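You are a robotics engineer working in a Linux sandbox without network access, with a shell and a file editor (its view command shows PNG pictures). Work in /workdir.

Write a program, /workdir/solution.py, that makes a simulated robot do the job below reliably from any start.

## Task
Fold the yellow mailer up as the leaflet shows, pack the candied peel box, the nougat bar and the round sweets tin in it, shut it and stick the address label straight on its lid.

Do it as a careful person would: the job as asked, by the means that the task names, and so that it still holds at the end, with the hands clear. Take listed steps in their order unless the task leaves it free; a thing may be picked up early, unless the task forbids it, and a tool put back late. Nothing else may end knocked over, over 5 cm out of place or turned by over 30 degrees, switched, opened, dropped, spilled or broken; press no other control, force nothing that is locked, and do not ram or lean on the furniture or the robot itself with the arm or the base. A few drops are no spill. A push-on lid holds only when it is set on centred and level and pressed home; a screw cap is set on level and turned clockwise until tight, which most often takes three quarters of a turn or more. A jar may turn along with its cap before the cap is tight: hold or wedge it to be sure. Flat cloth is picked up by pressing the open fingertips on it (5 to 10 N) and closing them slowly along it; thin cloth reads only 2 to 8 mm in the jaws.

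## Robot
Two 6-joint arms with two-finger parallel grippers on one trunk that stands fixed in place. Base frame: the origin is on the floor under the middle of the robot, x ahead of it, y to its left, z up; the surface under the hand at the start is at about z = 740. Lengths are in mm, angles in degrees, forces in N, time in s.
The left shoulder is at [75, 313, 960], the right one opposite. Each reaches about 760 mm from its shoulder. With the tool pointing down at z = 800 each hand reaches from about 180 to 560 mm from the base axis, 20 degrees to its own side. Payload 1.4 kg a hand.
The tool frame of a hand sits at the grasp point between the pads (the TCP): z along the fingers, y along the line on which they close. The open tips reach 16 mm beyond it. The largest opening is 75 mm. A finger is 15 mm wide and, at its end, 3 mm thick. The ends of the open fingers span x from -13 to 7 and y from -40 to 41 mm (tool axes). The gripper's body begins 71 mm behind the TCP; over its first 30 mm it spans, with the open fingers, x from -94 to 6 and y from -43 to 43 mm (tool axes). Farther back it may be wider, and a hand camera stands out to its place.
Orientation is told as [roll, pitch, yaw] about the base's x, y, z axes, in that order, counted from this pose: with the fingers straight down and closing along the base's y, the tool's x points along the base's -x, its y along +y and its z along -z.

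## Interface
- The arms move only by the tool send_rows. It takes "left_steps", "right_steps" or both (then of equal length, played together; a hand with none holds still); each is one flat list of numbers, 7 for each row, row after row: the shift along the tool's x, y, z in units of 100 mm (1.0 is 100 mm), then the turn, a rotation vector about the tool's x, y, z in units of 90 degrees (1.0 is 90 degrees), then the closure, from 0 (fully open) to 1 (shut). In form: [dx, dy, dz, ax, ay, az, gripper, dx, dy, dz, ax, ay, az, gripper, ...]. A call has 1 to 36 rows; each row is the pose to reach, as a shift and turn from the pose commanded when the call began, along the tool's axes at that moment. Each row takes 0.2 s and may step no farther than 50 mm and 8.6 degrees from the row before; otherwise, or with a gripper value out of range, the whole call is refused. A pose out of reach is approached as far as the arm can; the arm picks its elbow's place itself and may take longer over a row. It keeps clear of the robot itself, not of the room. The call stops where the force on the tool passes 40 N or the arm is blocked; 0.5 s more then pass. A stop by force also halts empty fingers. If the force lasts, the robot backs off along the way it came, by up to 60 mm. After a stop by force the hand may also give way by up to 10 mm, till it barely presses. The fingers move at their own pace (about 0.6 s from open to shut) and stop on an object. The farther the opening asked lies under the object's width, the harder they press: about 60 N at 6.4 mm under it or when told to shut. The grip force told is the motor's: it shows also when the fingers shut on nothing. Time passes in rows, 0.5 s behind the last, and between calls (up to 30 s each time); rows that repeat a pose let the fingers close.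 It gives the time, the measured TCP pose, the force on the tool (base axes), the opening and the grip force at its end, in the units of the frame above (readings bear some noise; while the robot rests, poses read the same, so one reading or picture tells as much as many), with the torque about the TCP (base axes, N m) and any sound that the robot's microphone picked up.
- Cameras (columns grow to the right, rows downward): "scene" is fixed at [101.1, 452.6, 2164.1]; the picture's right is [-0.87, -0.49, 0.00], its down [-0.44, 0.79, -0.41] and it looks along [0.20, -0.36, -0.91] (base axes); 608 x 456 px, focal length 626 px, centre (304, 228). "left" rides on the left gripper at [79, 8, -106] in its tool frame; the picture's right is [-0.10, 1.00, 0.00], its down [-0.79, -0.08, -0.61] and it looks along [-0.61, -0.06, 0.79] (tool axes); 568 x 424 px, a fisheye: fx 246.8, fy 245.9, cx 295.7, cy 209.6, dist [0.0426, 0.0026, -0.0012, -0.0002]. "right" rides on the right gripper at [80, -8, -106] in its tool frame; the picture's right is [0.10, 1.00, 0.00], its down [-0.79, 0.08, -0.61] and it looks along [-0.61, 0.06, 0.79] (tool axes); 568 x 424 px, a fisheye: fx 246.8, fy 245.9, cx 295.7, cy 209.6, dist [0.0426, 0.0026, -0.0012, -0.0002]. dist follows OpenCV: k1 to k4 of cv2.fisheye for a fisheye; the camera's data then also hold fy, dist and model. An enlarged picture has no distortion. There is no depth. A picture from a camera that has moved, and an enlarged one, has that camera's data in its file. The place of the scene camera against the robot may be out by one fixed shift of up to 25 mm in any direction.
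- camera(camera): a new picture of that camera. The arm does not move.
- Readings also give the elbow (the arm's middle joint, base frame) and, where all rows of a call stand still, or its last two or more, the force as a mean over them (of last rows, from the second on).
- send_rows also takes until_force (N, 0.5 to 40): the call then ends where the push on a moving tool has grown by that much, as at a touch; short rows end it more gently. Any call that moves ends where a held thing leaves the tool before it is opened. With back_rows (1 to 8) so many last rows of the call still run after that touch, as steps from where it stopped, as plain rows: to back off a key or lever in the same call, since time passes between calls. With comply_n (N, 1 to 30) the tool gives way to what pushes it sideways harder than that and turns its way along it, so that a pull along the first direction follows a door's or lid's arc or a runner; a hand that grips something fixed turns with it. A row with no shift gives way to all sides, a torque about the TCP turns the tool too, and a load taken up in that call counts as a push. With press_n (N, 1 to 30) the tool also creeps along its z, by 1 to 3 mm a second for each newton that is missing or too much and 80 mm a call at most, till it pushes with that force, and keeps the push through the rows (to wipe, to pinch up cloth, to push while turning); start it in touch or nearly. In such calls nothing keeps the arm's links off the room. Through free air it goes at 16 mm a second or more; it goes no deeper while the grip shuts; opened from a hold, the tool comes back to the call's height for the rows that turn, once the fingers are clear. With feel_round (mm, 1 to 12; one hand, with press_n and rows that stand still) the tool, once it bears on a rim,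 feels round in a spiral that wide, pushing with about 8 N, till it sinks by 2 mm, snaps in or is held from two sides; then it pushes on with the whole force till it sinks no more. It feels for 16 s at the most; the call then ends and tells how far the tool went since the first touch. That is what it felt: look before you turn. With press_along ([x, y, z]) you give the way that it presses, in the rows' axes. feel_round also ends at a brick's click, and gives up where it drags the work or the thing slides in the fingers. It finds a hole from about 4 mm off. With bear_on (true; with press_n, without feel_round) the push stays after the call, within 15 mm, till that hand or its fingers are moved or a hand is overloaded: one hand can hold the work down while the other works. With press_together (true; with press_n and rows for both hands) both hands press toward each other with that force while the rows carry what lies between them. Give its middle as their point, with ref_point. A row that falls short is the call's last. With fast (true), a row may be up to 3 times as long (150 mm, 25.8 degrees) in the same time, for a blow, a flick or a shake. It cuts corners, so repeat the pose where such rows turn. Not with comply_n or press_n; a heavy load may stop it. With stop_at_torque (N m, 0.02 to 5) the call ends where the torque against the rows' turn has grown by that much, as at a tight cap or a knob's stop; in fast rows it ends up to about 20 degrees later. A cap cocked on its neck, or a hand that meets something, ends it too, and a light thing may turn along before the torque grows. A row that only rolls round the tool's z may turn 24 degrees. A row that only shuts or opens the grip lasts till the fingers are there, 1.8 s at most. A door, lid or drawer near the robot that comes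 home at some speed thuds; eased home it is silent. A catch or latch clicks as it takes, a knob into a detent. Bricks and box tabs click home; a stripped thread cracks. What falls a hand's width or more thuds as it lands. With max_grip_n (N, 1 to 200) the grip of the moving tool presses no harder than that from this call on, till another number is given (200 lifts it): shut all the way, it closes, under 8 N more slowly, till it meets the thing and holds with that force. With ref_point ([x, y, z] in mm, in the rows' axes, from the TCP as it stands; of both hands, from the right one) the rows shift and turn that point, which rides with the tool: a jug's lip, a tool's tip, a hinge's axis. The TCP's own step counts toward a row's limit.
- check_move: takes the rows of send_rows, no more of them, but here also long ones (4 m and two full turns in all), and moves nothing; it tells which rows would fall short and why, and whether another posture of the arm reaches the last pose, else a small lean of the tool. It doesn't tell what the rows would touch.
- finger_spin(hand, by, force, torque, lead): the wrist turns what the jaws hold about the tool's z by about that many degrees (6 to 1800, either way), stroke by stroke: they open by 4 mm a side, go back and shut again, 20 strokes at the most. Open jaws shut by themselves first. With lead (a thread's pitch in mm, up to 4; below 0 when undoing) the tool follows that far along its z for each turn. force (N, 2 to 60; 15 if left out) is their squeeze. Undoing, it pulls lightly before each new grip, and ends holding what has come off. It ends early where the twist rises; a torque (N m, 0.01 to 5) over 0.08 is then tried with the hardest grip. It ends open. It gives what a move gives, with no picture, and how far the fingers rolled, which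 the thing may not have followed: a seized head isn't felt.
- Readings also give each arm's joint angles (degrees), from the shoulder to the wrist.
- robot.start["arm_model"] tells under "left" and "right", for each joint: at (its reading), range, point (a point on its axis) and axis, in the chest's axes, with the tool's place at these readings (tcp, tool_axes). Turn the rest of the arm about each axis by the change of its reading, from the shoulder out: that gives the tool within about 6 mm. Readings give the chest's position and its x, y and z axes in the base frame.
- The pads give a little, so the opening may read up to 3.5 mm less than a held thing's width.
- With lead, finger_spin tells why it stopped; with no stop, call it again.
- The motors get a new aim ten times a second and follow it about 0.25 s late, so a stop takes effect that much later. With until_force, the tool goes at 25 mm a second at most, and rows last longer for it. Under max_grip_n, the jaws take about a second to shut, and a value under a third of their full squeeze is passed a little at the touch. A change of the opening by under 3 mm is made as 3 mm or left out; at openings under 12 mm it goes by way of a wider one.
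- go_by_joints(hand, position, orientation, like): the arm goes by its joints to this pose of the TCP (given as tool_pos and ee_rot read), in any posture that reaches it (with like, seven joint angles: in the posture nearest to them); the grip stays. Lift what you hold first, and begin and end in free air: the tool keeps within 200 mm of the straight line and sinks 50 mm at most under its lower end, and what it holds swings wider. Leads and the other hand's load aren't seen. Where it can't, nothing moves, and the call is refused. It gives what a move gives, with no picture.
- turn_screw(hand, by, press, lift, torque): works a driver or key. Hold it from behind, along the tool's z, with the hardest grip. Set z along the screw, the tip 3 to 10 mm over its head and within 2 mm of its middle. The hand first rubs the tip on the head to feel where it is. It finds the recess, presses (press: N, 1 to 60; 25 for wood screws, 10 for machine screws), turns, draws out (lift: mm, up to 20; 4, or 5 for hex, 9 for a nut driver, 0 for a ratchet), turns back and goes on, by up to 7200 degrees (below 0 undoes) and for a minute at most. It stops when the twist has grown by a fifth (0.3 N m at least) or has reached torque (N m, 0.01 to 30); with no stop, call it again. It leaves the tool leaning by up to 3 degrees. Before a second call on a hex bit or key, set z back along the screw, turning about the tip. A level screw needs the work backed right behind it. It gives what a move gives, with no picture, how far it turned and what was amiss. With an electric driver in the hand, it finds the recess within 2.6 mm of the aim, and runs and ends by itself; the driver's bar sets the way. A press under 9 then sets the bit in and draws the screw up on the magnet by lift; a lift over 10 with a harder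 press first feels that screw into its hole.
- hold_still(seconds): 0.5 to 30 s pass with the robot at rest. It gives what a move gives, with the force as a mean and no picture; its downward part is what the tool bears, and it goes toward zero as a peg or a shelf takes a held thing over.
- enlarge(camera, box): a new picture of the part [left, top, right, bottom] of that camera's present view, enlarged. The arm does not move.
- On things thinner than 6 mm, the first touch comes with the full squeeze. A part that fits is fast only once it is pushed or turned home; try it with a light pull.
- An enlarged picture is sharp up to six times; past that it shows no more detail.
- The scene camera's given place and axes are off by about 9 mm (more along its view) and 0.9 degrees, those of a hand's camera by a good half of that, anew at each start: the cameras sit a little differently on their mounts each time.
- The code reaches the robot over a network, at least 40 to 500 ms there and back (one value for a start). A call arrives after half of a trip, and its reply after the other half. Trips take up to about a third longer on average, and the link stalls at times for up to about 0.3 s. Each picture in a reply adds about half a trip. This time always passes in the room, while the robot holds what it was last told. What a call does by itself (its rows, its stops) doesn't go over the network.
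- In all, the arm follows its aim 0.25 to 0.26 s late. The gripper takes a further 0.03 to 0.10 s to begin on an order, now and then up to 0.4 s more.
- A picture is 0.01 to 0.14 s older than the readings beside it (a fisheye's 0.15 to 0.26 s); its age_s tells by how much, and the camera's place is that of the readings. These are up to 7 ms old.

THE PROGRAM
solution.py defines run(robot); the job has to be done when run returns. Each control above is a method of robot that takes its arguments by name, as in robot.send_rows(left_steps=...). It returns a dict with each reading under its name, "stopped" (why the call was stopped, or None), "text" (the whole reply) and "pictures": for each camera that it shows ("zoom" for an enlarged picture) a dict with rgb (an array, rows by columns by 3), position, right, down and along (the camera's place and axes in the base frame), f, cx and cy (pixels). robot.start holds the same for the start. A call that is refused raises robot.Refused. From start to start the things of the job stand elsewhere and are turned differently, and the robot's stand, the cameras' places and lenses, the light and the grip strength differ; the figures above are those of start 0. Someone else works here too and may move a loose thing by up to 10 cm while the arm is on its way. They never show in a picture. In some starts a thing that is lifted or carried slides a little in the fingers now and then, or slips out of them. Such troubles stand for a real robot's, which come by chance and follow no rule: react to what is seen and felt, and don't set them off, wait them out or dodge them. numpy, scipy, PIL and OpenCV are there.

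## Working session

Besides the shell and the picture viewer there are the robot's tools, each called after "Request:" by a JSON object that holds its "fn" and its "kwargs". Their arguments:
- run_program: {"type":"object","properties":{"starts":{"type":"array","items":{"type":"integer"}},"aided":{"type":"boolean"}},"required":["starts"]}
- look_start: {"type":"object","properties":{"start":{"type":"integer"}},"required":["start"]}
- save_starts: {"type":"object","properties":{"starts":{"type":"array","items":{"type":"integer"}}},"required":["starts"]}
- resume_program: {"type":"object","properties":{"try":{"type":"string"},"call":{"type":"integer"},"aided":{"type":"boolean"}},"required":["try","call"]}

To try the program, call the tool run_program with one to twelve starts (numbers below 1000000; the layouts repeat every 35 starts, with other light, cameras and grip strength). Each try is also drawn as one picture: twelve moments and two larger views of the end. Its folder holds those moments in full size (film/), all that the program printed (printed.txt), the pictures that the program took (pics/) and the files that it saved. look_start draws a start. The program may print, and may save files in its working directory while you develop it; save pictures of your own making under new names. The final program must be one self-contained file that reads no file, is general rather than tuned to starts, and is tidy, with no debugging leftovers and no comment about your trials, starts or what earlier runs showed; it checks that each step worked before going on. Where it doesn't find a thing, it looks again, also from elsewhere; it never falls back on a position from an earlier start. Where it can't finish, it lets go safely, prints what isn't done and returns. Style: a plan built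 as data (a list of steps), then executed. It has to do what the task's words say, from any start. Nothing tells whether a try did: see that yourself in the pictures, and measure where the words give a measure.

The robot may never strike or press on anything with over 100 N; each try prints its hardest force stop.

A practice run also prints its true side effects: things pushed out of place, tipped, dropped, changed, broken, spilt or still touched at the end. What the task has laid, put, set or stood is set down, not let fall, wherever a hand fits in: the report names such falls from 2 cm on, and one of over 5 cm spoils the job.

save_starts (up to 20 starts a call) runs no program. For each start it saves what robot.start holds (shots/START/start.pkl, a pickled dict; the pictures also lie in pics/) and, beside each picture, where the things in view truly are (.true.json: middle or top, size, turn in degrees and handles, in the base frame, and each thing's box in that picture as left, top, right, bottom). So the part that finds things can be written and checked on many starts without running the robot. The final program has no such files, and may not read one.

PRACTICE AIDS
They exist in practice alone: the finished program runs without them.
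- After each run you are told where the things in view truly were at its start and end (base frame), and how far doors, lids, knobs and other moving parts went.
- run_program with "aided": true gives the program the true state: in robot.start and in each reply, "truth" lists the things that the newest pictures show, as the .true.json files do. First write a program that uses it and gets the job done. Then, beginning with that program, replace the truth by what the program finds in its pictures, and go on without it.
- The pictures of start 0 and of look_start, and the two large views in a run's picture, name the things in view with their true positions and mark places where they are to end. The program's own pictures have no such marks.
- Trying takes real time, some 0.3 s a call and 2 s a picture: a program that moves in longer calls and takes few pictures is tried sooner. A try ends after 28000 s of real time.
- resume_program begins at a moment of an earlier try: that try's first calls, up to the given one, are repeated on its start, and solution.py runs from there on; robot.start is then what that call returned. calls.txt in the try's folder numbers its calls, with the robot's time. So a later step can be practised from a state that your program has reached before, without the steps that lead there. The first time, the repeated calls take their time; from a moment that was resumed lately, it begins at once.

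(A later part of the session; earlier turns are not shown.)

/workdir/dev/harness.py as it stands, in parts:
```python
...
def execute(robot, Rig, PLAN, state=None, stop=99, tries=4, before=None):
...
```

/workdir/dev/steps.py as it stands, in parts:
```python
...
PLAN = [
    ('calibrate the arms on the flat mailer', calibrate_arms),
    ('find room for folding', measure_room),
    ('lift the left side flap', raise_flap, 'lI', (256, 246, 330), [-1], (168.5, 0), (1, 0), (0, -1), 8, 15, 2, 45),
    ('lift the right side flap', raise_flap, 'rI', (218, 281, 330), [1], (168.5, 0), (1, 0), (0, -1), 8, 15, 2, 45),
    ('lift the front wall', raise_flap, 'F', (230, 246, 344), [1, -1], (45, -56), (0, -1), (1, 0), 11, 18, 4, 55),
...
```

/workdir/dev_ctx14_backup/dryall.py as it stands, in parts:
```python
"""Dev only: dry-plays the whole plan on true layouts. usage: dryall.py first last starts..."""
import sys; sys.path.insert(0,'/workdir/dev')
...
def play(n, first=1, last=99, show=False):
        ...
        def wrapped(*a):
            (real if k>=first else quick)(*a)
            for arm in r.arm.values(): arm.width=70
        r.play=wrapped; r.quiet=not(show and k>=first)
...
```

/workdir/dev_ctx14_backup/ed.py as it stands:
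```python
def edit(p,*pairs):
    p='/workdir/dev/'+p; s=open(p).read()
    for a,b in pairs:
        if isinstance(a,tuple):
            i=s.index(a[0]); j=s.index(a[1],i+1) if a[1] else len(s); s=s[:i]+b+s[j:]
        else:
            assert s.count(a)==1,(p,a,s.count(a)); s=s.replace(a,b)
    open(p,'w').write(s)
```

```bash
cd /workdir; cat dev/fold.py
```

```text
from mailer import *
from harness import note, log, note_thing, note_sight, save

HAND = {1: 'right', -1: 'left'}
UP = np.array([0, 0, 1.])


def see(rig, **guesses):
    """Look at the mailer. For each crease that has moved, give the angle that it should have, and how far off that may be."""
    state = rig.mailer.state
    angles = {name: state.get(name, 0) if angle is None else angle for name, (angle, _) in guesses.items()}
    for lost in (False, True, True):
        state.update(angles)
        if lost:
            locate(rig, 115, {})
        before = rig.mailer.pose
        share = locate(rig, 20, {name: span for name, (_, span) in guesses.items()})
        rig.box = rig.mailer.pose
        note_sight(rig, guesses, share)
        if share > 0.7 and distance(before, rig.box)[0] < 24:
            return state
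    raise Trouble('the mailer is not to be seen')


def placed(rig, ways):
    """Waypoints given in the mailer's frame, in the base frame."""
    ways = [w if isinstance(w, Way) else Way(w) for w in ways]
    return [w._replace(pose=rig.box @ w.pose, force=rig.box[:3, :3] @ np.array(w.force, float)) for w in ways]


def go(rig, side, ways, speed=70, settle=0, **options):
    rig.move(speed, settle, options, **{HAND[side]: placed(rig, ways)})


def raised(T, height):
    return rigid(p=[0, 0, height]) @ T


def moved(T, u=0., v=0., z=0.):
    return rigid(p=[u, v, z]) @ T


def travel(rig, side, poses, gap):
    rig.reach(220, 45, {'max_grip_n': 40}, **{HAND[side]: [Way(P, gap=gap) for P in rig.route(HAND[side], *(rig.box @ T for T in poses))]})


def fly(rig, side, pose, gap, height=60, within=1.5, out=0, via=()):
    """Go through free air to a pose in the mailer's frame, coming in from `height` above it and `out` to the side."""
    travel(rig, side, [*via, moved(pose, side * out, 0, height)], gap)
    rig.reach(110, within, **{HAND[side]: rig.box @ pose})


def leave(rig, side, height=70, out=30):
    arm = rig.arm[HAND[side]]
    rig.move(120, **{arm.hand: [arm.goal, rigid(p=rig.box[:3, 0] * side * out + UP * height) @ arm.goal]})


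def park(rig, *sides):
    rig.move(250, **{HAND[side]: rig.route(HAND[side], park_pose(HAND[side])) for side in sides})


def room(rig, side, poses):
    return min(rig.arm[HAND[side]].margin(rig.box @ T) for T in poses)


def hold_base(rig, side, force=22):
    """Press the base on the table with both fingertips."""
    arm = rig.arm[HAND[side]]
    arm.point = np.array([6, 0, 16.])
    at = lambda z: hand_pose([side * 50, 4, z], [side, 0, 0], side * 35, -7, arm.point)
    fly(rig, side, at(22), 30, 70, 2.5, 0, [moved(at(22), side * 130, -15, 90)])
    go(rig, side, [at(1), Way(at(1), -force * UP)], 30)


def let_go_base(rig, side):
    T = inv(rig.box) @ rig.arm[HAND[side]].goal
    go(rig, side, [T, moved(T, 0, 0, 15), moved(T, side * 40, -5, 90), moved(T, side * 150, -20, 110)], 120)
    park(rig, side)


def hold_flap(rig, side, v=0, force=24):
    """Press the flat side wall on the table, clear of all that the front and back walls sweep."""
    rig.arm[HAND[side]].point = TIP
    at = lambda z: aim([side * 155, v, z], side, 28)
    fly(rig, side, at(28), 0, within=2.5)
    go(rig, side, [at(3), Way(at(3), -force * UP)], 30)


def slide(rig, path, at, push):
    """Slide the mailer through these poses between the shut fingers of both hands. `at(side, off, z)` is a hand's pose `off` the
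    mailer and `z` higher, and `push(side)` its push."""
    both = lambda ways: {hand: placed(rig, ways(side)) for side, hand in HAND.items()}
    for arm in rig.arm.values():
        arm.point = TIP
    rig.reach(220, 45, **{hand: [Way(P, gap=0) for P in rig.route(hand, rig.box @ at(side, 9, 90))] for side, hand in HAND.items()})
    rig.reach(110, 2.5, **both(lambda side: [at(side, 7, 18)]))
    rig.move(28, 1, **both(lambda side: [at(side, 7, 0), Way(at(side, 7, 0), push(side) * UP), Way(at(side, 0, 0), push(side))]))
    note(rig, 'pressed')
    paths = {}
    for side, hand in HAND.items():
        poses = [T @ at(side, 0, 0) for T in (rig.box, between(rig.box, path[0], 0.2), *path)]
        ahead = np.diff([T[:3, 3] for T in poses], axis=0)
        paths[hand] = [Way(T, (T @ inv(at(side, 0, 0)))[:3, :3] @ push(side) + (0.3 - 0.3 * push(side)[2]) * d / max(np.linalg.norm(d), 2))
                       for T, d in zip(poses[1:], ahead)]
    rig.move(45, 2, **paths)
    rig.box = rig.mailer.pose = path[-1]
    note(rig, 'lag')
    rig.move(1, 3, **both(lambda side: [Way(at(side, 0, 0.8), push(side) * [0.4, 0.4, 0])]))
    note(rig, 'slid')
    rig.move(90, **both(lambda side: [at(side, 5, 1), at(side, 12, 40), at(side, 12, 100)]))
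    park(rig, 1, -1)


def within(value, low, high):
    return np.clip(value, low, high) if low < high else (low + high) / 2


def slide_blank(rig, target):
    """Slide the flat blank by two of its inner corners, and keep it within the room for folding on the way."""
    low = min(rig.right + 8, apply(target, BLANK)[:, 1].min())
    far, high = np.maximum([rig.far, rig.left - 8], apply(target, BLANK).max(0)[:2])
    path = [moved(T, min(far - x.max(), 0), within(0, low - y.min(), high - y.max()))
            for T in (between(rig.box, target, t) for t in (0.05, 0.25, 0.5, 0.75, 1)) for x, y, _ in [apply(T, BLANK).T]]
    corner = lambda way: lambda side, off, z: hand_pose([side * (143.5 + off), way * side * (57.5 + off), z], [side, 0, 0])
    way = max((1, -1), key=lambda way: min(12, *(rig.arm[HAND[side]].margin(T @ corner(way)(side, 9, z)) for side in HAND for z in (0, 90)
                                                 for T in (rig.box, target))) - way * untwist(inv(rig.box) @ target)[5] / 100)
    slide(rig, path, corner(way), lambda side: np.array([-side * 2.2, -way * side * 1.2, -3]))


def peel(rig, mirrors, pivot, out, straight, squeeze, weight, shove, top):
    """Raise a flat flap: one fingertip holds the card at the crease, the other finger's pad takes the flap's edge along. The places are
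    given for the mailer's right half, and `mirrors` tells which halves will do. The hand does it that can lean farthest."""
    def pose(mirror, lean, z=CARD):
        way, edge = np.array([mirror * out[0], out[1], 0.]), np.array([mirror * straight[0], straight[1], 0.])
        inner = np.array([0, -(OPEN / 2 + 1.2) * np.sign(np.cross(-UP, edge) @ way), 16])
        return hand_pose([mirror * pivot[0], pivot[1], z], edge, *(-lean * way[:2]), inner), inner, way
    spare = {(lean, s, m): room(rig, s, [pose(m, -2)[0], pose(m, lean)[0]])
             for s in HAND for m in mirrors if s == m or len(mirrors) == 1 for lean in range(20, top + 1, 5)}
    top, side, mirror = max(spare, key=lambda how: how[0] + 100 * min(spare[how] - 7, 0) + spare[how] / 100 + 6 * how[1] * how[2])
    arm, at = rig.arm[HAND[side]], lambda lean, z=CARD: pose(mirror, lean, z)[0]
    _, inner, way = pose(mirror, 0)
    push = -weight * UP - shove * way
    arm.point = inner * [1, 0.4, 1]
    travel(rig, side, [moved(at(5, 90), *-35 * way), moved(at(0, 45), *-20 * way)], OPEN)
    rig.reach(90, 1, **{arm.hand: rig.box @ at(-2, 22)})
    go(rig, side, [Way(at(-2), -2 * UP), Way(at(-2), 0.7 * push)], 30, 1)
    note(rig, 'down', [arm.hand])
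    go(rig, side, [Way(at(-2), push, 0)], 30, 4, max_grip_n=squeeze)
    arm.point = inner
    note(rig, 'shut', [arm.hand])
    for lean in (-0.5, 1, 3):       # slowly, for the outer finger only gets to the edge once it comes free of the table
        go(rig, side, [Way(at(lean), push)], 6, 1)
    note(rig, 'edge', [arm.hand])
    top = top if arm.width > 55 else 10
    go(rig, side, [Way(at(lean), push) for lean in np.linspace(5, top, 6)], 45, 2 if top > 45 else 25)
    held = top > 10 and arm.width > 45
    note(rig, f'top {top}', [arm.hand])
    go(rig, side, [Way(at(top), push, OPEN)], 40, 2)
    go(rig, side, [at(top, 5), at(top - 3, 30), at(max(top - 15, 20), 80)], 120)
    park(rig, side)
    return held


def polar(angle, r):
    return r * np.cos(np.radians(angle)), r * np.sin(np.radians(angle))


def back_wall_pose(side, angle, azimuth=0.):
    """The shut fingers behind the lid: at first under its far corner, and once it is upright with their tips on its face."""
    along = np.interp(angle, [15, 50, 90, 130, 145], [178, 164, 146, 118, 102])
    behind = np.interp(angle, [15, 50, 90, 130], [40, 31, 7, 6])
    (a, b), (c, d) = polar(angle, along), polar(angle - 90, behind)
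    return aim([side * np.interp(angle, [15, 35], [50, 38]), 54 + a + c + np.interp(angle, [15, 75], [17, 0]), b + d + 1.4], side,
               np.interp(angle, [15, 35, 100, 160], [42, 50, 50, 35]), np.interp(angle, [30, 75], [azimuth, 0]), np.interp(angle, [110, 160], [0, 50]))


def under_lid_pose(side, azimuth, u, z):
    return aim([side * u, 251, z], side, 40, azimuth)


def choose_back_wall_hand(rig):
    """Which hand gets under the lid's far corner, and how far it has to lean toward the robot for that."""
    return max(((side, azimuth) for azimuth in (-30, -38, -46) for side in (-1, 1)),
               key=lambda how: min(12, room(rig, how[0], [under_lid_pose(*how, 86, 104), under_lid_pose(*how, 60, 8)])))


def fold_back_wall(rig, side, azimuth, top=147):
    arm = rig.arm[HAND[side]]
    arm.point = TIP
    at = lambda u, z: under_lid_pose(side, azimuth, u, z)
    way = lambda a: Way(back_wall_pose(side, a, azimuth), (0, *polar(a + 90, 1.5)))
    fly(rig, side, at(86, 9), 0, 95, 2.5)
    go(rig, side, [at(60, 8)], 50); note(rig, 'under', [arm.hand])
    go(rig, side, [way(a) for a in (20, 28, 35, 50, 60, 70, 80, 90, 100, 110, 120, 130, 138, top)], 80, 2); note(rig, 'top')
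    rig.wait(25); note(rig, 'dwelt')
    back = [back_wall_pose(side, a) for a in (138, 125, 110, 95)]
    go(rig, side, back + [aim([side * 60, 85, 150], side, 50), aim([side * 168, 95, 170], side, 35)], 110); note(rig, 'off')


def front_wall_way(side, angle):
    """The outer finger's pad on the front wall's edge, and from upright on its tip on the wall's face."""
    v, z = np.array([np.interp(angle, [8, 20, 40, 60, 90, 120, 150, 170], row) for row in
                     ([-126, -122, -110, -90, -57, -27, -5, 2], [2.5, 13, 35, 51, 56, 52, 32, 12])])
    gap = np.interp(angle, [110, 150], [36, 14])
    return Way(hand_pose([-side * 35, v, z], [side, 0, 0], side * 28, np.interp(angle, [0, 90], [-18, -12]), [6, side * gap / 2, 16]), gap=gap)


def fold_front_wall(rig, side, start, top=145):
    arm = rig.arm[HAND[side]]
    arm.point = np.array([6, side * 18, 16.])
    first = front_wall_way(side, start)
    fly(rig, side, rigid(p=[0, -14, 0]) @ raised(first.pose, max(6 - apply(first.pose, arm.point)[2], 0)), first.gap, 70, 2)
    note(rig, 'beside', [arm.hand])
    go(rig, side, [front_wall_way(side, a)._replace(force=(0, *polar(90 - a, 2.5)) if a > 45 else (0, 2, 1.5)) for a in (start, 40, 60, 90, 120, top) if a >= start], 50, 2); note(rig, 'top')
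    rig.wait(25); note(rig, 'dwelt')
    go(rig, side, [front_wall_way(side, a) for a in (120, 90)] + [rigid(p=[0, -25, 30]) @ front_wall_way(side, 90).pose], 90); note(rig, 'off')
    leave(rig, side, 50, 60)


def push_away(rig, x):
    """Push the blank away from the robot by the raised ends of its side walls."""
    at = lambda side, v, z: hand_pose([side * 224, v, z], [side, 0, 0])
    far = x - rig.box[0, 3]
    for hand in HANDS:
        rig.arm[hand].point = TIP
    rig.reach(220, 45, **{hand: [Way(P, gap=0) for P in rig.route(hand, rig.box @ at(side, -64, 90))] for side, hand in HAND.items()})
    rig.reach(110, 1.5, **{hand: rig.box @ at(side, -64, 7) for side, hand in HAND.items()})
    rig.move(50, 2, **{hand: placed(rig, [at(side, far - 53, 7)]) for side, hand in HAND.items()})
    rig.move(120, **{hand: placed(rig, [at(side, far - 62, 12), at(side, far - 66, 110)]) for side, hand in HAND.items()})
    rig.mailer.state['x'] = x
    rig.box = rig.mailer.pose


def ear_pose(side, end, wall, angle, off=0.):
    """The shut fingertips on the outer face of an ear that stands at this angle to its wall."""
    (c, s), (a, b) = polar(wall, 1), polar(angle, 1)
    up, inward, out = np.array([0, end * c, s]), np.array([0, -end * s, c]), np.array([side, 0, 0])
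    height = np.interp(angle, [100, 150], [26 if end > 0 else 17, 18])
    radius = np.interp(angle, [0, 50, 110, 150], [32, 28, 31, 35] if end > 0 else [38, 37, 34, 33])
    tip = [side * 84.9, end * 54, 1.4] + height * up + radius * (a * out + b * inward) + (6.5 + off) * (b * out - a * inward)
    turn = np.interp(angle, [0, 30, 60, 90, 120, 150], [0, 0, -12, -25, -35, -42] if end > 0 else [-5, -9, -14, -18, -18, -18])
    return aim(tip, side, 50 - off / 2, turn)


def bend(rig, side, pose, axis, angles, force):
    """Sweep a flap round its crease. The push turns with the flap, and is made up for what the fingertip lags."""
    arm, size = rig.arm[HAND[side]], np.linalg.norm(force)
    ahead = lambda angle: rot(axis, angle) @ force / np.linalg.norm(force)
    for first, last in zip(angles, angles[1:]):
        part, way = np.linspace(first, last, 3), rig.box[:3, :3] @ ahead(last)
        for _ in range(4):
            go(rig, side, [Way(pose(a), size * ahead(a)) for a in part], 60, 2)
            lag = arm.lag @ way
            note(rig, f'bend {last} F {size:.1f}', [arm.hand])
            if abs(lag) > 6:
                size = np.clip(size + 0.7 * lag / (way @ arm.softness @ way), 1.5, 9)
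            if lag < 6:
                break
            part = part[-1:]


def fold_ear(rig, side, end, top=158):
    """Sweep an ear round with the shut fingers, far enough for it to stay square to its wall."""
    arm = rig.arm[HAND[side]]
    arm.point = TIP
    wall = rig.mailer.state['B' if end > 0 else 'F']
    at = lambda angle, off=0.: ear_pose(side, end, wall + np.interp(angle, [0, 60, 130], [3, 3, -7]), angle, off)
    fly(rig, side, moved(at(0, 14), side * 28, 0, 30), 0, 60, 4)
    rig.reach(90, 2.5, **{arm.hand: rig.box @ at(0, 14)})
    bend(rig, side, at, (0, 0, -side * end), (0, 40, 80, 120, top), (0, -1.5 * end, 0))
    rig.wait(2)
    go(rig, side, [at(a) for a in (140, 120, 100, 80)] + [aim([side * 125, end * 5, 50], side, 50, -15), aim([side * 175, 0, 85], side, 50, -5)], 110); note(rig, 'ear off', [arm.hand])


def set_upright(rig, side):
    """Push the back and front walls upright again, after their ears have drawn them outward."""
    arm, state = rig.arm[HAND[side]], rig.mailer.state
    arm.point = TIP
    back = lambda u, v: aim([side * u, v, 100], side, np.interp(u, [90, 180], [50, 36]), np.interp(v, [62, 130], [4, -16]) - np.interp(u, [90, 180], [0, 12]))
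    front = lambda v: hand_pose([side * 55, v, 55], [side, 0, 0], side * 28, -14)
    far = 86 + 100 / np.tan(np.radians(state['B']))
    fly(rig, side, back(160, far), 0, 0, 8, 15, [back(185, 60)])
    go(rig, side, [back(66, far), Way(back(66, far - 20), (0, -1, 0)), Way(back(66, 57), (0, -1, 0))], 70, 3); note(rig, 'B upright', [arm.hand])
    go(rig, side, [back(66, 95), back(165, 100), back(188, 90), back(188, -20)], 120); note(rig, 'off', [arm.hand])
    far = -80 - 55 / np.tan(np.radians(state['F']))
    fly(rig, side, front(far), 0, 45, 6, 90)
    go(rig, side, [Way(front(far + 15), (0, 1, 0)), Way(front(-56), (0, 1, 0))], 70, 3); note(rig, 'F upright', [arm.hand])
    go(rig, side, [front(-85), moved(front(-90), side * 60, 0, 45), moved(front(-60), side * 160, 0, 45)], 120); note(rig, 'off', [arm.hand])


# The way round a side wall: the inner fingertip's u, v and z, the hand's lean and the jaws' opening.
ROLL_PATH = [(247, -4, 7, 20, 0), (235, -4, 7, 20, 0), (220, -4, 20, 28, 0), (192, -4, 43, 42, 0), (161, -6, 76, 46, 20),
             (120, -11, 104, 48, 60), (85, -15, 112, 48, 75), (62, -16, 107, 48, 75), (46, -16, 96, 42, 73), (39, -16, 75, 30, 65),
             (44, -12, 52, 15, 54), (56, -6, 36, 5, 39), (70, -4, 29, 0, 23)]


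def roll_way(side, u, v, z, lean, gap):
    return Way(hand_pose([side * u, v, z], [0, -1, 0], side * lean, np.interp(u, [120, 220], [-30, -20]), [0, side * gap / 2, 16]), gap=gap)


def roll_side(rig, side):
    """Raise a side wall, roll its inner wall over the ears and pinch the tabs toward their slots."""
    arm = rig.arm[HAND[side]]
    arm.point = TIP
    ways = [roll_way(side, *p) for p in ROLL_PATH]
    fly(rig, side, ways[0].pose, 0, 70, 1.5)
    steps = np.diff(np.array(ROLL_PATH)[:, :3], axis=0) * [side, 0, 1]
    ways = [way._replace(force=1.2 * d / np.linalg.norm(d)) for way, d in zip(ways[1:], steps)]
    for part in (ways[:5], ways[5:7]):
        go(rig, side, part, 60, 1); note(rig, 'roll', [arm.hand])
    for nearer in (0, 9, 16):       # where the hand catches on the lid's edge, it goes back and passes farther from it
        for first, last, shift in ((6, 9, nearer), (9, 10, nearer / 2), (10, 12, 0)):
            go(rig, side, [way._replace(pose=moved(way.pose, 0, -shift)) for way in ways[first:last]], 60, 1); note(rig, 'roll', [arm.hand])
            if np.linalg.norm(arm.lag) > 21:
                go(rig, side, [Way(way.pose, gap=way.gap) for way in ways[last - 1:5:-1]], 60)
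                break
        else:
            return
    raise Trouble('a side wall does not roll over')


PALM = np.array([6, 0, -60.])


def wall_pose(side, z, lean=0.):
    """The jaws astride a side wall, with the edge of the palm at this height; `lean` swings the fingertips outward."""
    return hand_pose([side * 84.5, -41, z], [0, -1, 0], -side * lean, -27, PALM)


def press_wall(rig, side, force, gap=None, rows=0, lean=0., **options):
    go(rig, side, [Way(wall_pose(side, 77, lean), -force * UP, gap)], 30, rows, **options)
    note(rig, f'press {force:.0f} {gap} {lean}', [HAND[side]])


def lock_wall(rig, side):
    """Press the rolled wall's top with the palm, while the jaws guide its tabs over their slots; tells whether they clicked."""
    clicks, arm = rig.clicks, rig.arm[HAND[side]]
    arm.point = PALM
    go(rig, side, [Way(wall_pose(side, 88), gap=15), Way(wall_pose(side, 77), -3 * UP)], 30)
    for wanted, play in ((31, 0.8), (33, 0.4), (34, 1.2), (34, 0.7)):
        press_wall(rig, side, 3, 0, 8, max_grip_n=20)
        tight = arm.width
        if tight > 20 or np.linalg.norm(arm.lag) > 25:
            return False
        press_wall(rig, side, 3, 14, 1)
        press_wall(rig, side, 3, tight + play, 4)
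        press_wall(rig, side, 20)
        force = wanted - 2
        for gap in [tight + play] * 4 + [13, 13, tight, tight, 13, 13, 0, 0, 13, 13]:
            if rig.clicks == clicks:
                press_wall(rig, side, force, gap, 5)
                force = np.clip(force + 0.6 * (wanted - np.linalg.norm(rig.reply[arm.hand + '_force'])), wanted - 6, wanted + 3)
        if rig.clicks > clicks:
            press_wall(rig, side, force, 13, 25)
        press_wall(rig, side, 3)
        if rig.clicks > clicks:
            return True
    return False


def drag(rig, side, target):
    """From astride a locked side wall: grip it and slide the box to this pose."""
    go(rig, side, [Way(wall_pose(side, 76), gap=0)], 30, 5, max_grip_n=20)
    rig.box = rig.mailer.pose = target
    rig.reach(60, 3, **{HAND[side]: rig.box @ wall_pose(side, 76)})


def let_go_wall(rig, side):
    go(rig, side, [wall_pose(side, 77)], 30)
    go(rig, side, [Way(wall_pose(side, 78), gap=34)], 30, 2)
    go(rig, side, [wall_pose(side, 110), moved(wall_pose(side, 165), 0, -15)], 110)
    park(rig, side)
```

```bash
cd /workdir; cat dev/steps.py; cat dev/dry.py; sed -n 305,345p dev/ctl.py
```

```text
from label import *

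NAME = {1: 'r', -1: 'l'}


def calibrate_arms(rig):
    if not survey(rig):
        return False
    log('misfit', rig.debug['misfit'], len(rig.debug['tips']))
    rig.mailer = Mailer(rig.box)
    rig.split = colour_split(rig.zoom(apply(rig.box, BLANK), 14), rig.mailer)
    return True


def measure_room(rig):
    """The room for folding lies between the board and the label's feeder, and from the table's edge as far as the flat mailer reaches now."""
    board, label = find(rig, BOARD, -1), find(rig, LABEL, 1)
    park(rig, 1, -1)
    rig.left = apply(board, np.c_[BOARD.patches[1][1], np.zeros(4)])[:, 1].min()
    rig.right = apply(label, [(u, v, 0) for u in FEEDER[:, 0] for v in FEEDER[:, 1]])[:, 1].max()
    rig.near, rig.far = table_edge(rig.look('scene'), rig.box), apply(rig.box, BLANK)[:, 0].max()
    log('room', *np.round([rig.left, rig.right, rig.near, rig.far]))
    return rig.left - rig.right > 400


def place_blank(rig, left, right, nearest):
    """Have the flat mailer lie square, with this much room to the left and right of its middle."""
    x, low, high = max(min(rig.far - 301, 344), nearest, rig.near + 80), rig.right + right, rig.left - left
    y = within(within(-10, rig.right + 305, rig.left - 280), low + 10, high - 10)
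    for slack in (0, 2, 6, 10, 14):
        state = see(rig)
        if (-7 - slack / 2 < state['x'] - x < 16 + slack and low - slack < state['y'] < high + slack and abs(state['y'] - y) < 40
                and abs(state['yaw'] + 90) < 5 + slack / 4):
            return
        slide_blank(rig, flat_pose(x, y, -90))
    raise Trouble('the flat mailer does not slide to its place')


def raise_flap(rig, name, room, *how):
    place_blank(rig, *room)
    held = peel(rig, *how)
    if name == 'B':
        see(rig, B=(12, 8), base=(8, 9))
        return held
    return see(rig, **{name: (15, 16)})[name] > 6 and held


def raise_back_wall(rig):
    side, azimuth = choose_back_wall_hand(rig)
    hold_flap(rig, -side)
    rig.mailer.state['base'] = 0
    see(rig, B=(10, 11))
    fold_back_wall(rig, side, azimuth)
    leave(rig, -side)
    park(rig, 1, -1)
    return see(rig, B=(75, 30), lid=(0, 10))['B'] > 70


def make_room(rig):
    push_away(rig, 400)
    park(rig, 1, -1)
    return see(rig, B=(None, 6), lid=(None, 4))['x'] > 385


def raise_front_wall(rig):
    side = 1 if rig.box[1, 3] > 30 else -1
    hold_flap(rig, -side)
    fold_front_wall(rig, side, max(rig.mailer.state['F'] - 2, 8))
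    leave(rig, -side)
    park(rig, 1, -1)
    if see(rig, F=(60, 30), B=(None, 10))['F'] < 66:
        return False
    rig.mailer.state['F'] = 82
    return True


def pin_base(rig):
    hold_base(rig, 1)
    if np.linalg.norm(rig.arm['right'].lag) < 25:
        return True
    let_go_base(rig, 1)
    see(rig)
    return False


def turn_ear_in(rig, side, end, wall, lean):
    """`lean` is the angle that the ear's wall is left at, and how far off that may be."""
    ear = NAME[side] + wall.lower() + 'e'
    fold_ear(rig, side, end)
    park(rig, side)
    state = see(rig, **{wall: lean, ear: (70, 30)})
    return ear_is_in(rig.zoom(around(apply(rig.box, [side * 90, 0, 0]), 95, TABLE + 60)), state, ear)


def straighten_walls(rig):
    set_upright(rig, -1)
    park(rig, -1)
    return see(rig, F=(84, 2), B=(80, 10))['B'] > 71


def lock_first_side(rig):
    roll_side(rig, -1)
    if not lock_wall(rig, -1):
        raise Trouble('the tabs of a side wall did not click into the base')
    rig.mailer.state.update(lO=90, lT=90, lI=90, lfe=90, lbe=90, F=87, B=87)
    let_go_base(rig, 1)
    see(rig, B=(87, 3))
    drag(rig, -1, flat_pose(400, max(rig.right + 330, 10), -90))
    press_wall(rig, -1, 22, rows=3, lean=4)
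    see(rig, B=(87, 3))
    return True


def lock_second_side(rig):
    roll_side(rig, 1)
    if not lock_wall(rig, 1):
        raise Trouble('the tabs of a side wall did not click into the base')
    rig.mailer.state.update(rO=90, rT=90, rI=90, rfe=90, rbe=90, F=90, B=90)
    let_go_wall(rig, 1)
    drag(rig, -1, flat_pose(392, 15, -90))
    let_go_wall(rig, -1)
    see(rig, B=(90, 2), lid=(0, 5), lW=(0, 15), rW=(0, 15))
    return True


def take_hold(rig, side, hold, release):
    hold(rig, side)
    if has_card(rig, side):
        return True
    release(rig, side)
    see(rig, lid=(0, 8))
    return False


def turn_flap_in(rig, side, fold, flap, angle):
    fold(rig, side)
    park(rig, side)
    if sticks_out(rig, flap, angle):
        return False
    rig.mailer.state[flap] = angle
    return True


def give_up_hold(rig, side, release):
    release(rig, side)
    if see(rig, lid=(0, 10), tuck=(72, 8), lW=(None, 15), rW=(None, 15))['x'] < rig.near + 40:
        raise Trouble("the mailer has come too near to the table's edge")
    return True


def close_lid(rig):
    state = rig.mailer.state
    hold_wall_top(rig, 1)
    if state['lid'] < 25:
        tip_lid(rig, -1)
    held = np.linalg.norm(rig.arm['right'].lag) < 25
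    if held:
        shut_lid(rig, -1)
        state.update(tuck=90, lW=90, rW=90)
    go(rig, 1, [wall_top_pose(1, 77), moved(wall_top_pose(1, 110), 40)])
    park(rig, 1, -1)
    return (see_lid(rig, 72, 15) if held else see(rig, lid=(32, 4))['lid']) > 60


def latch_lid(rig):
    if rig.mailer.state['lid'] < 87:
        press_lid_home(rig, -1)
        park(rig, -1)
        see_lid(rig, 85, 5)
    return rig.mailer.state['lid'] > 83


PLAN = [
    ('calibrate the arms on the flat mailer', calibrate_arms),
    ('find room for folding', measure_room),
    ('lift the left side flap', raise_flap, 'lI', (256, 246, 330), [-1], (168.5, 0), (1, 0), (0, -1), 8, 15, 2, 45),
    ('lift the right side flap', raise_flap, 'rI', (218, 281, 330), [1], (168.5, 0), (1, 0), (0, -1), 8, 15, 2, 45),
    ('lift the front wall', raise_flap, 'F', (230, 246, 344), [1, -1], (45, -56), (0, -1), (1, 0), 11, 18, 4, 55),
    ('lift the back wall', raise_flap, 'B', (260, 250, 322), [1, -1], (108, 52), (0, 1), (1, 0), 15, 23, 2, 55),
    ('fold the back wall up', raise_back_wall),
    ('make room at the front wall', make_room),
    ('fold the front wall up', raise_front_wall),
    ('hold the base down', pin_base),
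    ('fold the left front ear in', turn_ear_in, -1, -1, 'F', (70, 2)),
    ('fold the left back ear in', turn_ear_in, -1, 1, 'B', (65, 18)),
    ('set the walls upright', straighten_walls),
    ('roll and lock the left side wall', lock_first_side),
    ('fold the right front ear in', turn_ear_in, 1, -1, 'F', (87, 1)),
    ('fold the right back ear in', turn_ear_in, 1, 1, 'B', (87, 3)),
    ('roll and lock the right side wall', lock_second_side),
    ('pack the round sweets tin', pack, SWEETS_TIN),
    ('pack the candied peel box', pack, PEEL_BOX),
    ('pack the nougat bar', pack, NOUGAT_BAR),
    ('hold the lid upright', take_hold, -1, hold_lid, let_go_lid),
    ('fold the tuck flap in', turn_flap_in, 1, fold_tuck, 'tuck', 72),
    ("fold the lid's right wing in", turn_flap_in, 1, fold_wing, 'rW', 88),
    ('hold the front wall', take_hold, 1, hold_front, let_go_front),
    ('let go of the lid', give_up_hold, -1, let_go_lid),
    ("fold the lid's left wing in", turn_flap_in, -1, fold_wing, 'lW', 88),
    ('let go of the front wall', give_up_hold, 1, let_go_front),
    ('tuck the lid in', close_lid),
    ('press the lid home', latch_lid),
    ('lay the address label on the lid', stick_label),
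    ('press the label down', press_label),
]


def let_go(rig):
    """Ease off, set down what a hand carries, open the jaws and draw the hands clear."""
    for side, hand in HAND.items():
        arm = rig.arm[hand]
        with suppress(Trouble, rig.robot.Refused):
            rig.move(40, 1, **{hand: arm.pose})
            if arm.gap == 0 and arm.width > 25:
                rig.move(25, 0, {'until_force': 12}, **{hand: raised(arm.goal, TABLE + 7 - arm.tip[2])})
            rig.move(40, 3, **{hand: Way(arm.goal, gap=min(arm.width + 50, OPEN) if arm.width > 2 else 14)})
            rig.move(70, **{hand: raised(arm.goal, max(TABLE + 120 - arm.tip[2], 10))})
        with suppress(Trouble, rig.robot.Refused):
            park(rig, side)


def carry_out(rig, step, args, tries=4):
    """Try a step till it tells that it worked. After trouble, only a step that begins with both hands free can be begun anew."""
    free = all(arm.parked for arm in rig.arm.values())
    for left in reversed(range(tries)):
        try:
            if step(rig, *args):
                return
            log('FAILED', step.__name__)
        except (Trouble, rig.robot.Refused):
            log('FAILED', __import__('traceback').format_exc())
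            if not (free and left):
                raise
            let_go(rig)
            if rig.mailer:
                see(rig)
    raise Trouble(f'it did not work in {tries} tries')


def run(robot):
    rig = Rig(robot)
    for done, (what, step, *args) in enumerate(PLAN):
        try:
            carry_out(rig, step, args)
        except (Trouble, robot.Refused) as why:
            let_go(rig)
            print(f'Could not {what}: {why}.', 'Not done:', '; '.join(what for what, *_ in PLAN[done:]))
            return
    print('The mailer is folded, packed, shut and labelled.')
"""Dev only: plays the step functions on ideal arms and tells clearances."""
import sys, inspect
from plan import arm_pts, arms_dist, deck_dist, panel_dist
from mailer import *
import harness
harness.log = lambda *a: None
harness.note = harness.snap = harness.seen = harness.save = lambda *a, **k: None
class DryArm(Arm):
    def __init__(s, hand):
        s.hand = hand; s.offset = np.zeros(6); s.flex = np.zeros(6); s.play = 0; s.slack = 0; s.heading = np.zeros(6)
        s.goal, s.force, s.gap, s.point = park_pose(hand), np.zeros(3), OPEN, TIP; s.q = arm_joints(hand, s.goal); s.width = OPEN
class Dry(Rig):
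    def __init__(s, x, y, yaw=-90, quiet=False, near=6, **angles):
        s.arm = {h: DryArm(h) for h in HANDS}; s.box = flat_pose(x, y, yaw); s.mailer = Mailer(s.box); s.mailer.state.update(angles)
        s.quiet, s.near, s.worst, s.blocks, s.heard, s.follow = quiet, near, {}, {}, [], None
        s.reply = {'text': '', 'stopped': None, 'left_force': [0,0,30], 'right_force': [0,0,30]}; s.time = 0; s.clicks = 0
    def wait(s, seconds): s.time += seconds; s.clicks += 2
    def trim(s, *a): pass
    def reach(s, speed=150., within=1.5, options=None, **paths): s.move(speed, 2, **paths)
    def play(s, rows, settle, options):
        where = [f'{f.function}:{f.lineno}' for f in inspect.stack(0)[1:7] if f.function not in ('move', 'reach', 'go', 'fly', '<module>', 'wrapped')][0]
        n = len(next(iter(rows.values()))); hits = {}; low = {}; s.time += 0.2 * (n + settle) + 1
        frames = s.mailer.frames(s.mailer.state); s.clicks += any(r[-1].force[2] < -26 for r in rows.values())
        for k in range(n):
            pts = {}
            for h, arm in s.arm.items():
                if h in rows: arm.goal, arm.force, arm.gap = rows[h][k]; arm.width = arm.gap
                q = arm_joints(h, arm.goal)
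                if q is None: print(where, h, 'OUT OF REACH'); continue
                arm.q = q; pts[h] = arm_pts(h, arm.goal, arm.gap)
                if h in rows:
                    low['m' + h[0]] = min(low.get('m' + h[0], 99), arm.margin(arm.goal))
                    for name, (T, half) in s.blocks.items():
                        low[name] = min(low.get(name, 999), np.linalg.norm(np.maximum(np.abs(apply(inv(T), pts[h])) - half, 0), axis=1).min())
                    far = np.linalg.norm(pts[h] - arm.tip, axis=1) > arm.gap / 2 + 25
                    low['table'] = min(low.get('table', 999), pts[h][far, 2].min() - TABLE)
                    if not s.quiet:
                        X = pts[h][np.linalg.norm(pts[h] - s.box[:3, 3], axis=1) < 340]
                        for name, T in frames.items():
                            if len(X):
                                d = panel_dist(T, PANELS[name][3], X); i = d.argmin()
                                if d[i] < s.near:
                                    old = hits.get((h[0], name), (99, k, k, 0))
                                    hits[h[0], name] = (min(old[0], d[i]), old[1], k, apply(inv(arm.goal), X[i])[2] if d[i] < old[0] else old[3])
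            if len(pts) == 2: low['arms'] = min(low.get('arms', 999), arms_dist(pts['left'][::2], pts['right'][::2])[0])
        for key, v in low.items():
            if v < s.worst.get(key, (999,))[0]: s.worst[key] = (v, where)
        if hits: print(where, ' '.join(f'{h}-{name}:{d:.0f}[{a}-{b}/{n}]z{z:.0f}' for (h, name), (d, a, b, z) in hits.items()))
    def report(s, name=''):
        print('==', name, ' '.join(f'{k}={v:.0f}@{w}' for k, (v, w) in sorted(s.worst.items()) if v < 45)); s.worst = {}
    T = hand_pose(apply(park_pose(hand), TIP) + [reach, 0, 20] - shoulder, [-1, 0, 0], -lean)
    return rigid(rot([0, 0, 1], -SIDE[hand] * angle), shoulder) @ T


def hiding(hand, T, eye):
    """How much of an arm with its tool at T lies between an eye and the middle of the table."""
    joints = np.vstack([arm_frames(hand, arm_joints(hand, T))[0], T[:3, 3]])
    rays = np.vstack([np.linspace(a, b, 6) for a, b in zip(joints, joints[1:])]) - eye
    shadows = eye[:2] + rays[:, :2] * (TABLE - eye[2]) / rays[:, 2:]
    return np.sum(np.all(np.abs(shadows - [400, 0]) < [220, 270], axis=1))


def survey_poses(arm, blank):
    """Poses from which a hand's camera sees the flat blank, with the joints well spread."""
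    s, poses = SIDE[arm.hand], [park_pose(arm.hand)]
    out = blank[:3, 3] - [60, -300 * s, TABLE]
    out /= np.linalg.norm(out)
    across = np.cross([0, 0, s], out)
    for ahead, aside, height, lean, tilt, spin in [(-70, -60, 150, 0, 0, -40), (-110, 10, 90, 35, -20, -10), (-20, -70, 80, 25, 30, 50),
                                                   (20, 0, 110, 10, 0, 0), (40, 60, 90, 40, 15, 30), (-40, 80, 100, 15, -25, -45),
                                                   (-60, 20, 70, 50, 20, -20), (-30, -30, 130, 0, -10, 80)]:
        R = rot(out, -s * tilt) @ rot(np.cross(out, [0, 0, 1]), lean) @ rot([0, 0, s], spin)
        tip = blank[:3, 3] + ahead * out + aside * across + [0, 0, height]
        nearer = (tool_pose(tip - back * out, R @ [0, 0, -1], R @ -out) for back in (0, 30, 60))
        poses += [T for T in nearer if min(arm.margin(between(poses[-1], T, t)) for t in (0.25, 0.5, 0.75, 1)) > 8][:1]
    return poses[1:]


def calibrate(rig, blank, sights, tips):
    """Fit both arms' errors, the hand cameras' mounts and the blank's pose to what the cameras saw."""
    loads = [gravity(h, q) for h, q, _, _ in sights]
    usual = np.r_[np.zeros(6), [.1, .1, .8, .8], .25, np.zeros(6)]
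    spread = np.r_[np.full(6, 2.), [.08, .15, .6, .6], .1, [4, 4, 10, .7, .7, .7]]

    def unpack(x):
        for h, part in zip(HANDS, x[3:].reshape(2, -1)):
            arm, p = rig.arm[h], usual + spread * part
            arm.offset, arm.flex, arm.play, arm.mount = p[:6], np.r_[0, p[6:10], 0], p[10], twist(p[11:])
        return blank @ twist([x[0] * 20, x[1] * 20, 0, 0, 0, x[2] * 1.5])

    def misfits(x):
```

```bash
cd /workdir; cp -r dev dev_ctx15_backup; python3 - <<'E'
import sys; sys.path.insert(0,'dev')
from ed import edit
edit('dryall.py',("arm.width=70","arm.width=10 if 'lock' in what else 70"))
E
seq 0 19 | xargs -P 8 -n 1 python3 dev/dryall.py 2 40 | cut -c1-220
cat > solution.py <<'E'
import sys; sys.path.insert(0,'/workdir/dev')
from steps import *
from harness import execute
def run(robot):
    execute(robot,Rig,PLAN,state=('073_start49',287))
E
```

```text
1 568 990s grip 102.0 Grip(side=1, turn=-30, camera=1, taking=48, laying=36) 0 | [29] feeder=7@take_label:75 mr=7@travel:44
3 578 991s grip 98.5585912608235 Grip(side=1, turn=15, camera=1, taking=48, laying=36) 0
6 575 1004s grip 110.05 Grip(side=1, turn=15, camera=-1, taking=36, laying=36) 28 | grip 92.25 Grip(side=1, turn=15, camera=-1, taking=36, laying=36) 0
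2 558 1004s [4] mr=7@peel:159 | grip 110.05 Grip(side=1, turn=15, camera=-1, taking=36, laying=36) 28 | grip 92.25 Grip(side=1, turn=15, camera=-1, taking=36, laying=36) 0
4 610 1037s [7] ml=7@push_away:227 | [12] ml=2@set_upright:288 | grip 110.05361045068506 Grip(side=-1, turn=-30, camera=-1, taking=54, laying=36) 0 | [29] feeder=5@take_label:75
7 599 1010s grip 106.3 Grip(side=1, turn=0, camera=-1, taking=24, laying=42) 28 | grip 88.5 Grip(side=1, turn=0, camera=-1, taking=24, laying=42) 0
5 554 1003s grip 113.8 Grip(side=1, turn=30, camera=-1, taking=30, laying=30) 28 | grip 96.0 Grip(side=1, turn=30, camera=-1, taking=30, laying=30) 0
0 609 1006s [4] mr=7@peel:159 | grip 108.55 Grip(side=1, turn=15, camera=-1, taking=30, laying=36) 28 | grip 90.75 Grip(side=1, turn=15, camera=-1, taking=30, laying=36) 0
14 556 989s [4] mr=8@peel:159 | grip 105.0 Grip(side=1, turn=0, camera=1, taking=60, laying=36) 0 | [29] feeder=5@take_label:75
15 548 986s [3] feeder=8@peel:146 | grip 100.5 Grip(side=1, turn=-30, camera=1, taking=42, laying=36) 0 | [29] mr=7@travel:44
13 574 988s grip 114.07268667605013 Grip(side=1, turn=-30, camera=1, taking=60, laying=36) 0 | [29] feeder=2@take_label:75 mr=7@travel:44
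8 546 1047s grip 106.3 Grip(side=1, turn=0, camera=-1, taking=24, laying=42) 28 | grip 88.5 Grip(side=1, turn=0, camera=-1, taking=24, laying=42) 0
10 569 1008s grip 106.3 Grip(side=1, turn=0, camera=-1, taking=24, laying=42) 28 | grip 88.5 Grip(side=1, turn=0, camera=-1, taking=24, laying=42) 0
11 620 1013s [4] ml=7@peel:159 | grip 95.25 Grip(side=1, turn=-15, camera=1, taking=48, laying=36) 0
12 533 1043s [2] ml=7@peel:159 | grip 113.05 Grip(side=1, turn=15, camera=-1, taking=48, laying=36) 28 | grip 95.25 Grip(side=1, turn=15, camera=-1, taking=48, laying=36) 0
9 528 1049s [4] ml=8@peel:159 | grip 113.8 Grip(side=1, turn=30, camera=-1, taking=30, laying=30) 28 | grip 96.0 Grip(side=1, turn=30, camera=-1, taking=30, laying=30) 0
19 578 989s grip 100.5 Grip(side=1, turn=-30, camera=1, taking=42, laying=36) 0 | [29] mr=7@travel:44
16 604 1010s grip 174.03034053303713 Grip(side=1, turn=-30, camera=1, taking=72, laying=36) 0 | [29] feeder=3@take_label:74 mr=5@take_label:74
18 609 1004s grip 110.05 Grip(side=1, turn=15, camera=-1, taking=36, laying=36) 28 | grip 92.25 Grip(side=1, turn=15, camera=-1, taking=36, laying=36) 0
17 540 1051s grip 102.0 Grip(side=1, turn=-30, camera=1, taking=48, laying=36) 0 | [29] feeder=7@take_label:75 mr=7@travel:44
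```

Request:
{"fn": "resume_program", "kwargs": {"try": "073_start49", "call": 287, "aided": true}}

```text
start 49: the program ran to its end; ended at 1203 s after 351 calls; force stops 0; side effects: none; picture: runs/079_start49/film.png
truly, at the start (base frame, mm): yellow mailer middle [435.0, -54.0, 741.0], turned -87.0 degrees; candied peel box middle [536.0, 330.0, 757.0], turned -19.0 degrees; yellow mailer inside top [439.0, -54.0, 743.0], turned -87.0 degrees; nougat bar middle [556.0, 408.0, 757.0], turned -12.0 degrees; round sweets tin middle [516.0, 253.0, 757.0], turned -15.0 degrees; address label middle [438.0, -421.0, 815.0], turned -90.0 degrees; label feeder middle [481.0, -421.0, 777.0], turned -90.0 degrees; yellow mailer right inner wall middle [446.0, -258.0, 741.0], turned to 0.0 degrees (shut 90.0, open 0.0); yellow mailer right wall top middle [444.0, -219.0, 741.0], turned to 0.0 degrees (shut 90.0, open 0.0); yellow mailer right front ear middle [352.0, -168.0, 741.0], turned to -0.0 degrees (shut 90.0, open 0.0); yellow mailer right outer wall middle [442.0, -179.0, 741.0], turned to -0.0 degrees (shut 90.0, open 0.0); order board middle [536.0, 330.0, 744.0], turned -15.0 degrees; yellow mailer right back ear middle [530.0, -158.0, 741.0], turned to 0.0 degrees (shut 90.0, open 0.0); blue t-shirt middle [741.0, -400.0, 776.0], its own corners (two of the hem, then the upper outer ends) [[662.0, -405.0, 745.0], [734.0, -397.0, 745.0], [790.0, -499.0, 745.0], [686.0, -323.0, 745.0]], the middle of its top edge [825.0, -423.0, 749.0], 20% lying open; t-shirt basket middle [738.0, -410.0, 775.0], turned -90.0 degrees
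truly, at the end (base frame, mm): yellow mailer middle [412.0, 13.0, 741.0], turned -92.0 degrees; nougat bar middle [413.0, 4.0, 768.0], turned -89.0 degrees; address label middle [414.0, -1.0, 822.0], turned -92.0 degrees; label feeder middle [481.0, -421.0, 777.0], turned -90.0 degrees; order board middle [536.0, 330.0, 744.0], turned -15.0 degrees; yellow mailer left wall top middle [414.0, 99.0, 815.0], turned to 84.9 degrees (shut 90.0, open 0.0); yellow mailer left front ear middle [384.0, 99.0, 777.0], turned to 89.5 degrees (shut 90.0, open 0.0)
truly, parts that move: yellow mailer right inner wall turns from 90 (shut) to 0 (open) degrees: 0 at the start, 0 to 132.2 on the way, 90.4 at the end; yellow mailer right wall top turns from 90 (shut) to 0 (open) degrees: 0 at the start, 0 to 90.2 on the way, 89 at the end; yellow mailer right front ear turns from 90 (shut) to 0 (open) degrees: -0 at the start, -0 to 92.5 on the way, 89.7 at the end; yellow mailer right outer wall turns from 90 (shut) to 0 (open) degrees: -0 at the start, -0 to 90.4 on the way, 89.6 at the end; yellow mailer right back ear turns from 90 (shut) to 0 (open) degrees: 0 at the start, 0 to 93.7 on the way, 89.7 at the end; yellow mailer left outer wall turns from 90 (shut) to 0 (open) degrees: 90.3 at the start, 89.6 to 90.3 on the way, 89.6 at the end; yellow mailer left inner wall turns from 90 (shut) to 0 (open) degrees: 94.4 at the start, 93.7 to 94.5 on the way, 94.5 at the end; yellow mailer left front ear turns from 90 (shut) to 0 (open) degrees: 90 at the start, 89.5 to 90 on the way, 89.5 at the end
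stopped 30 Trouble('the lid has come open')
```

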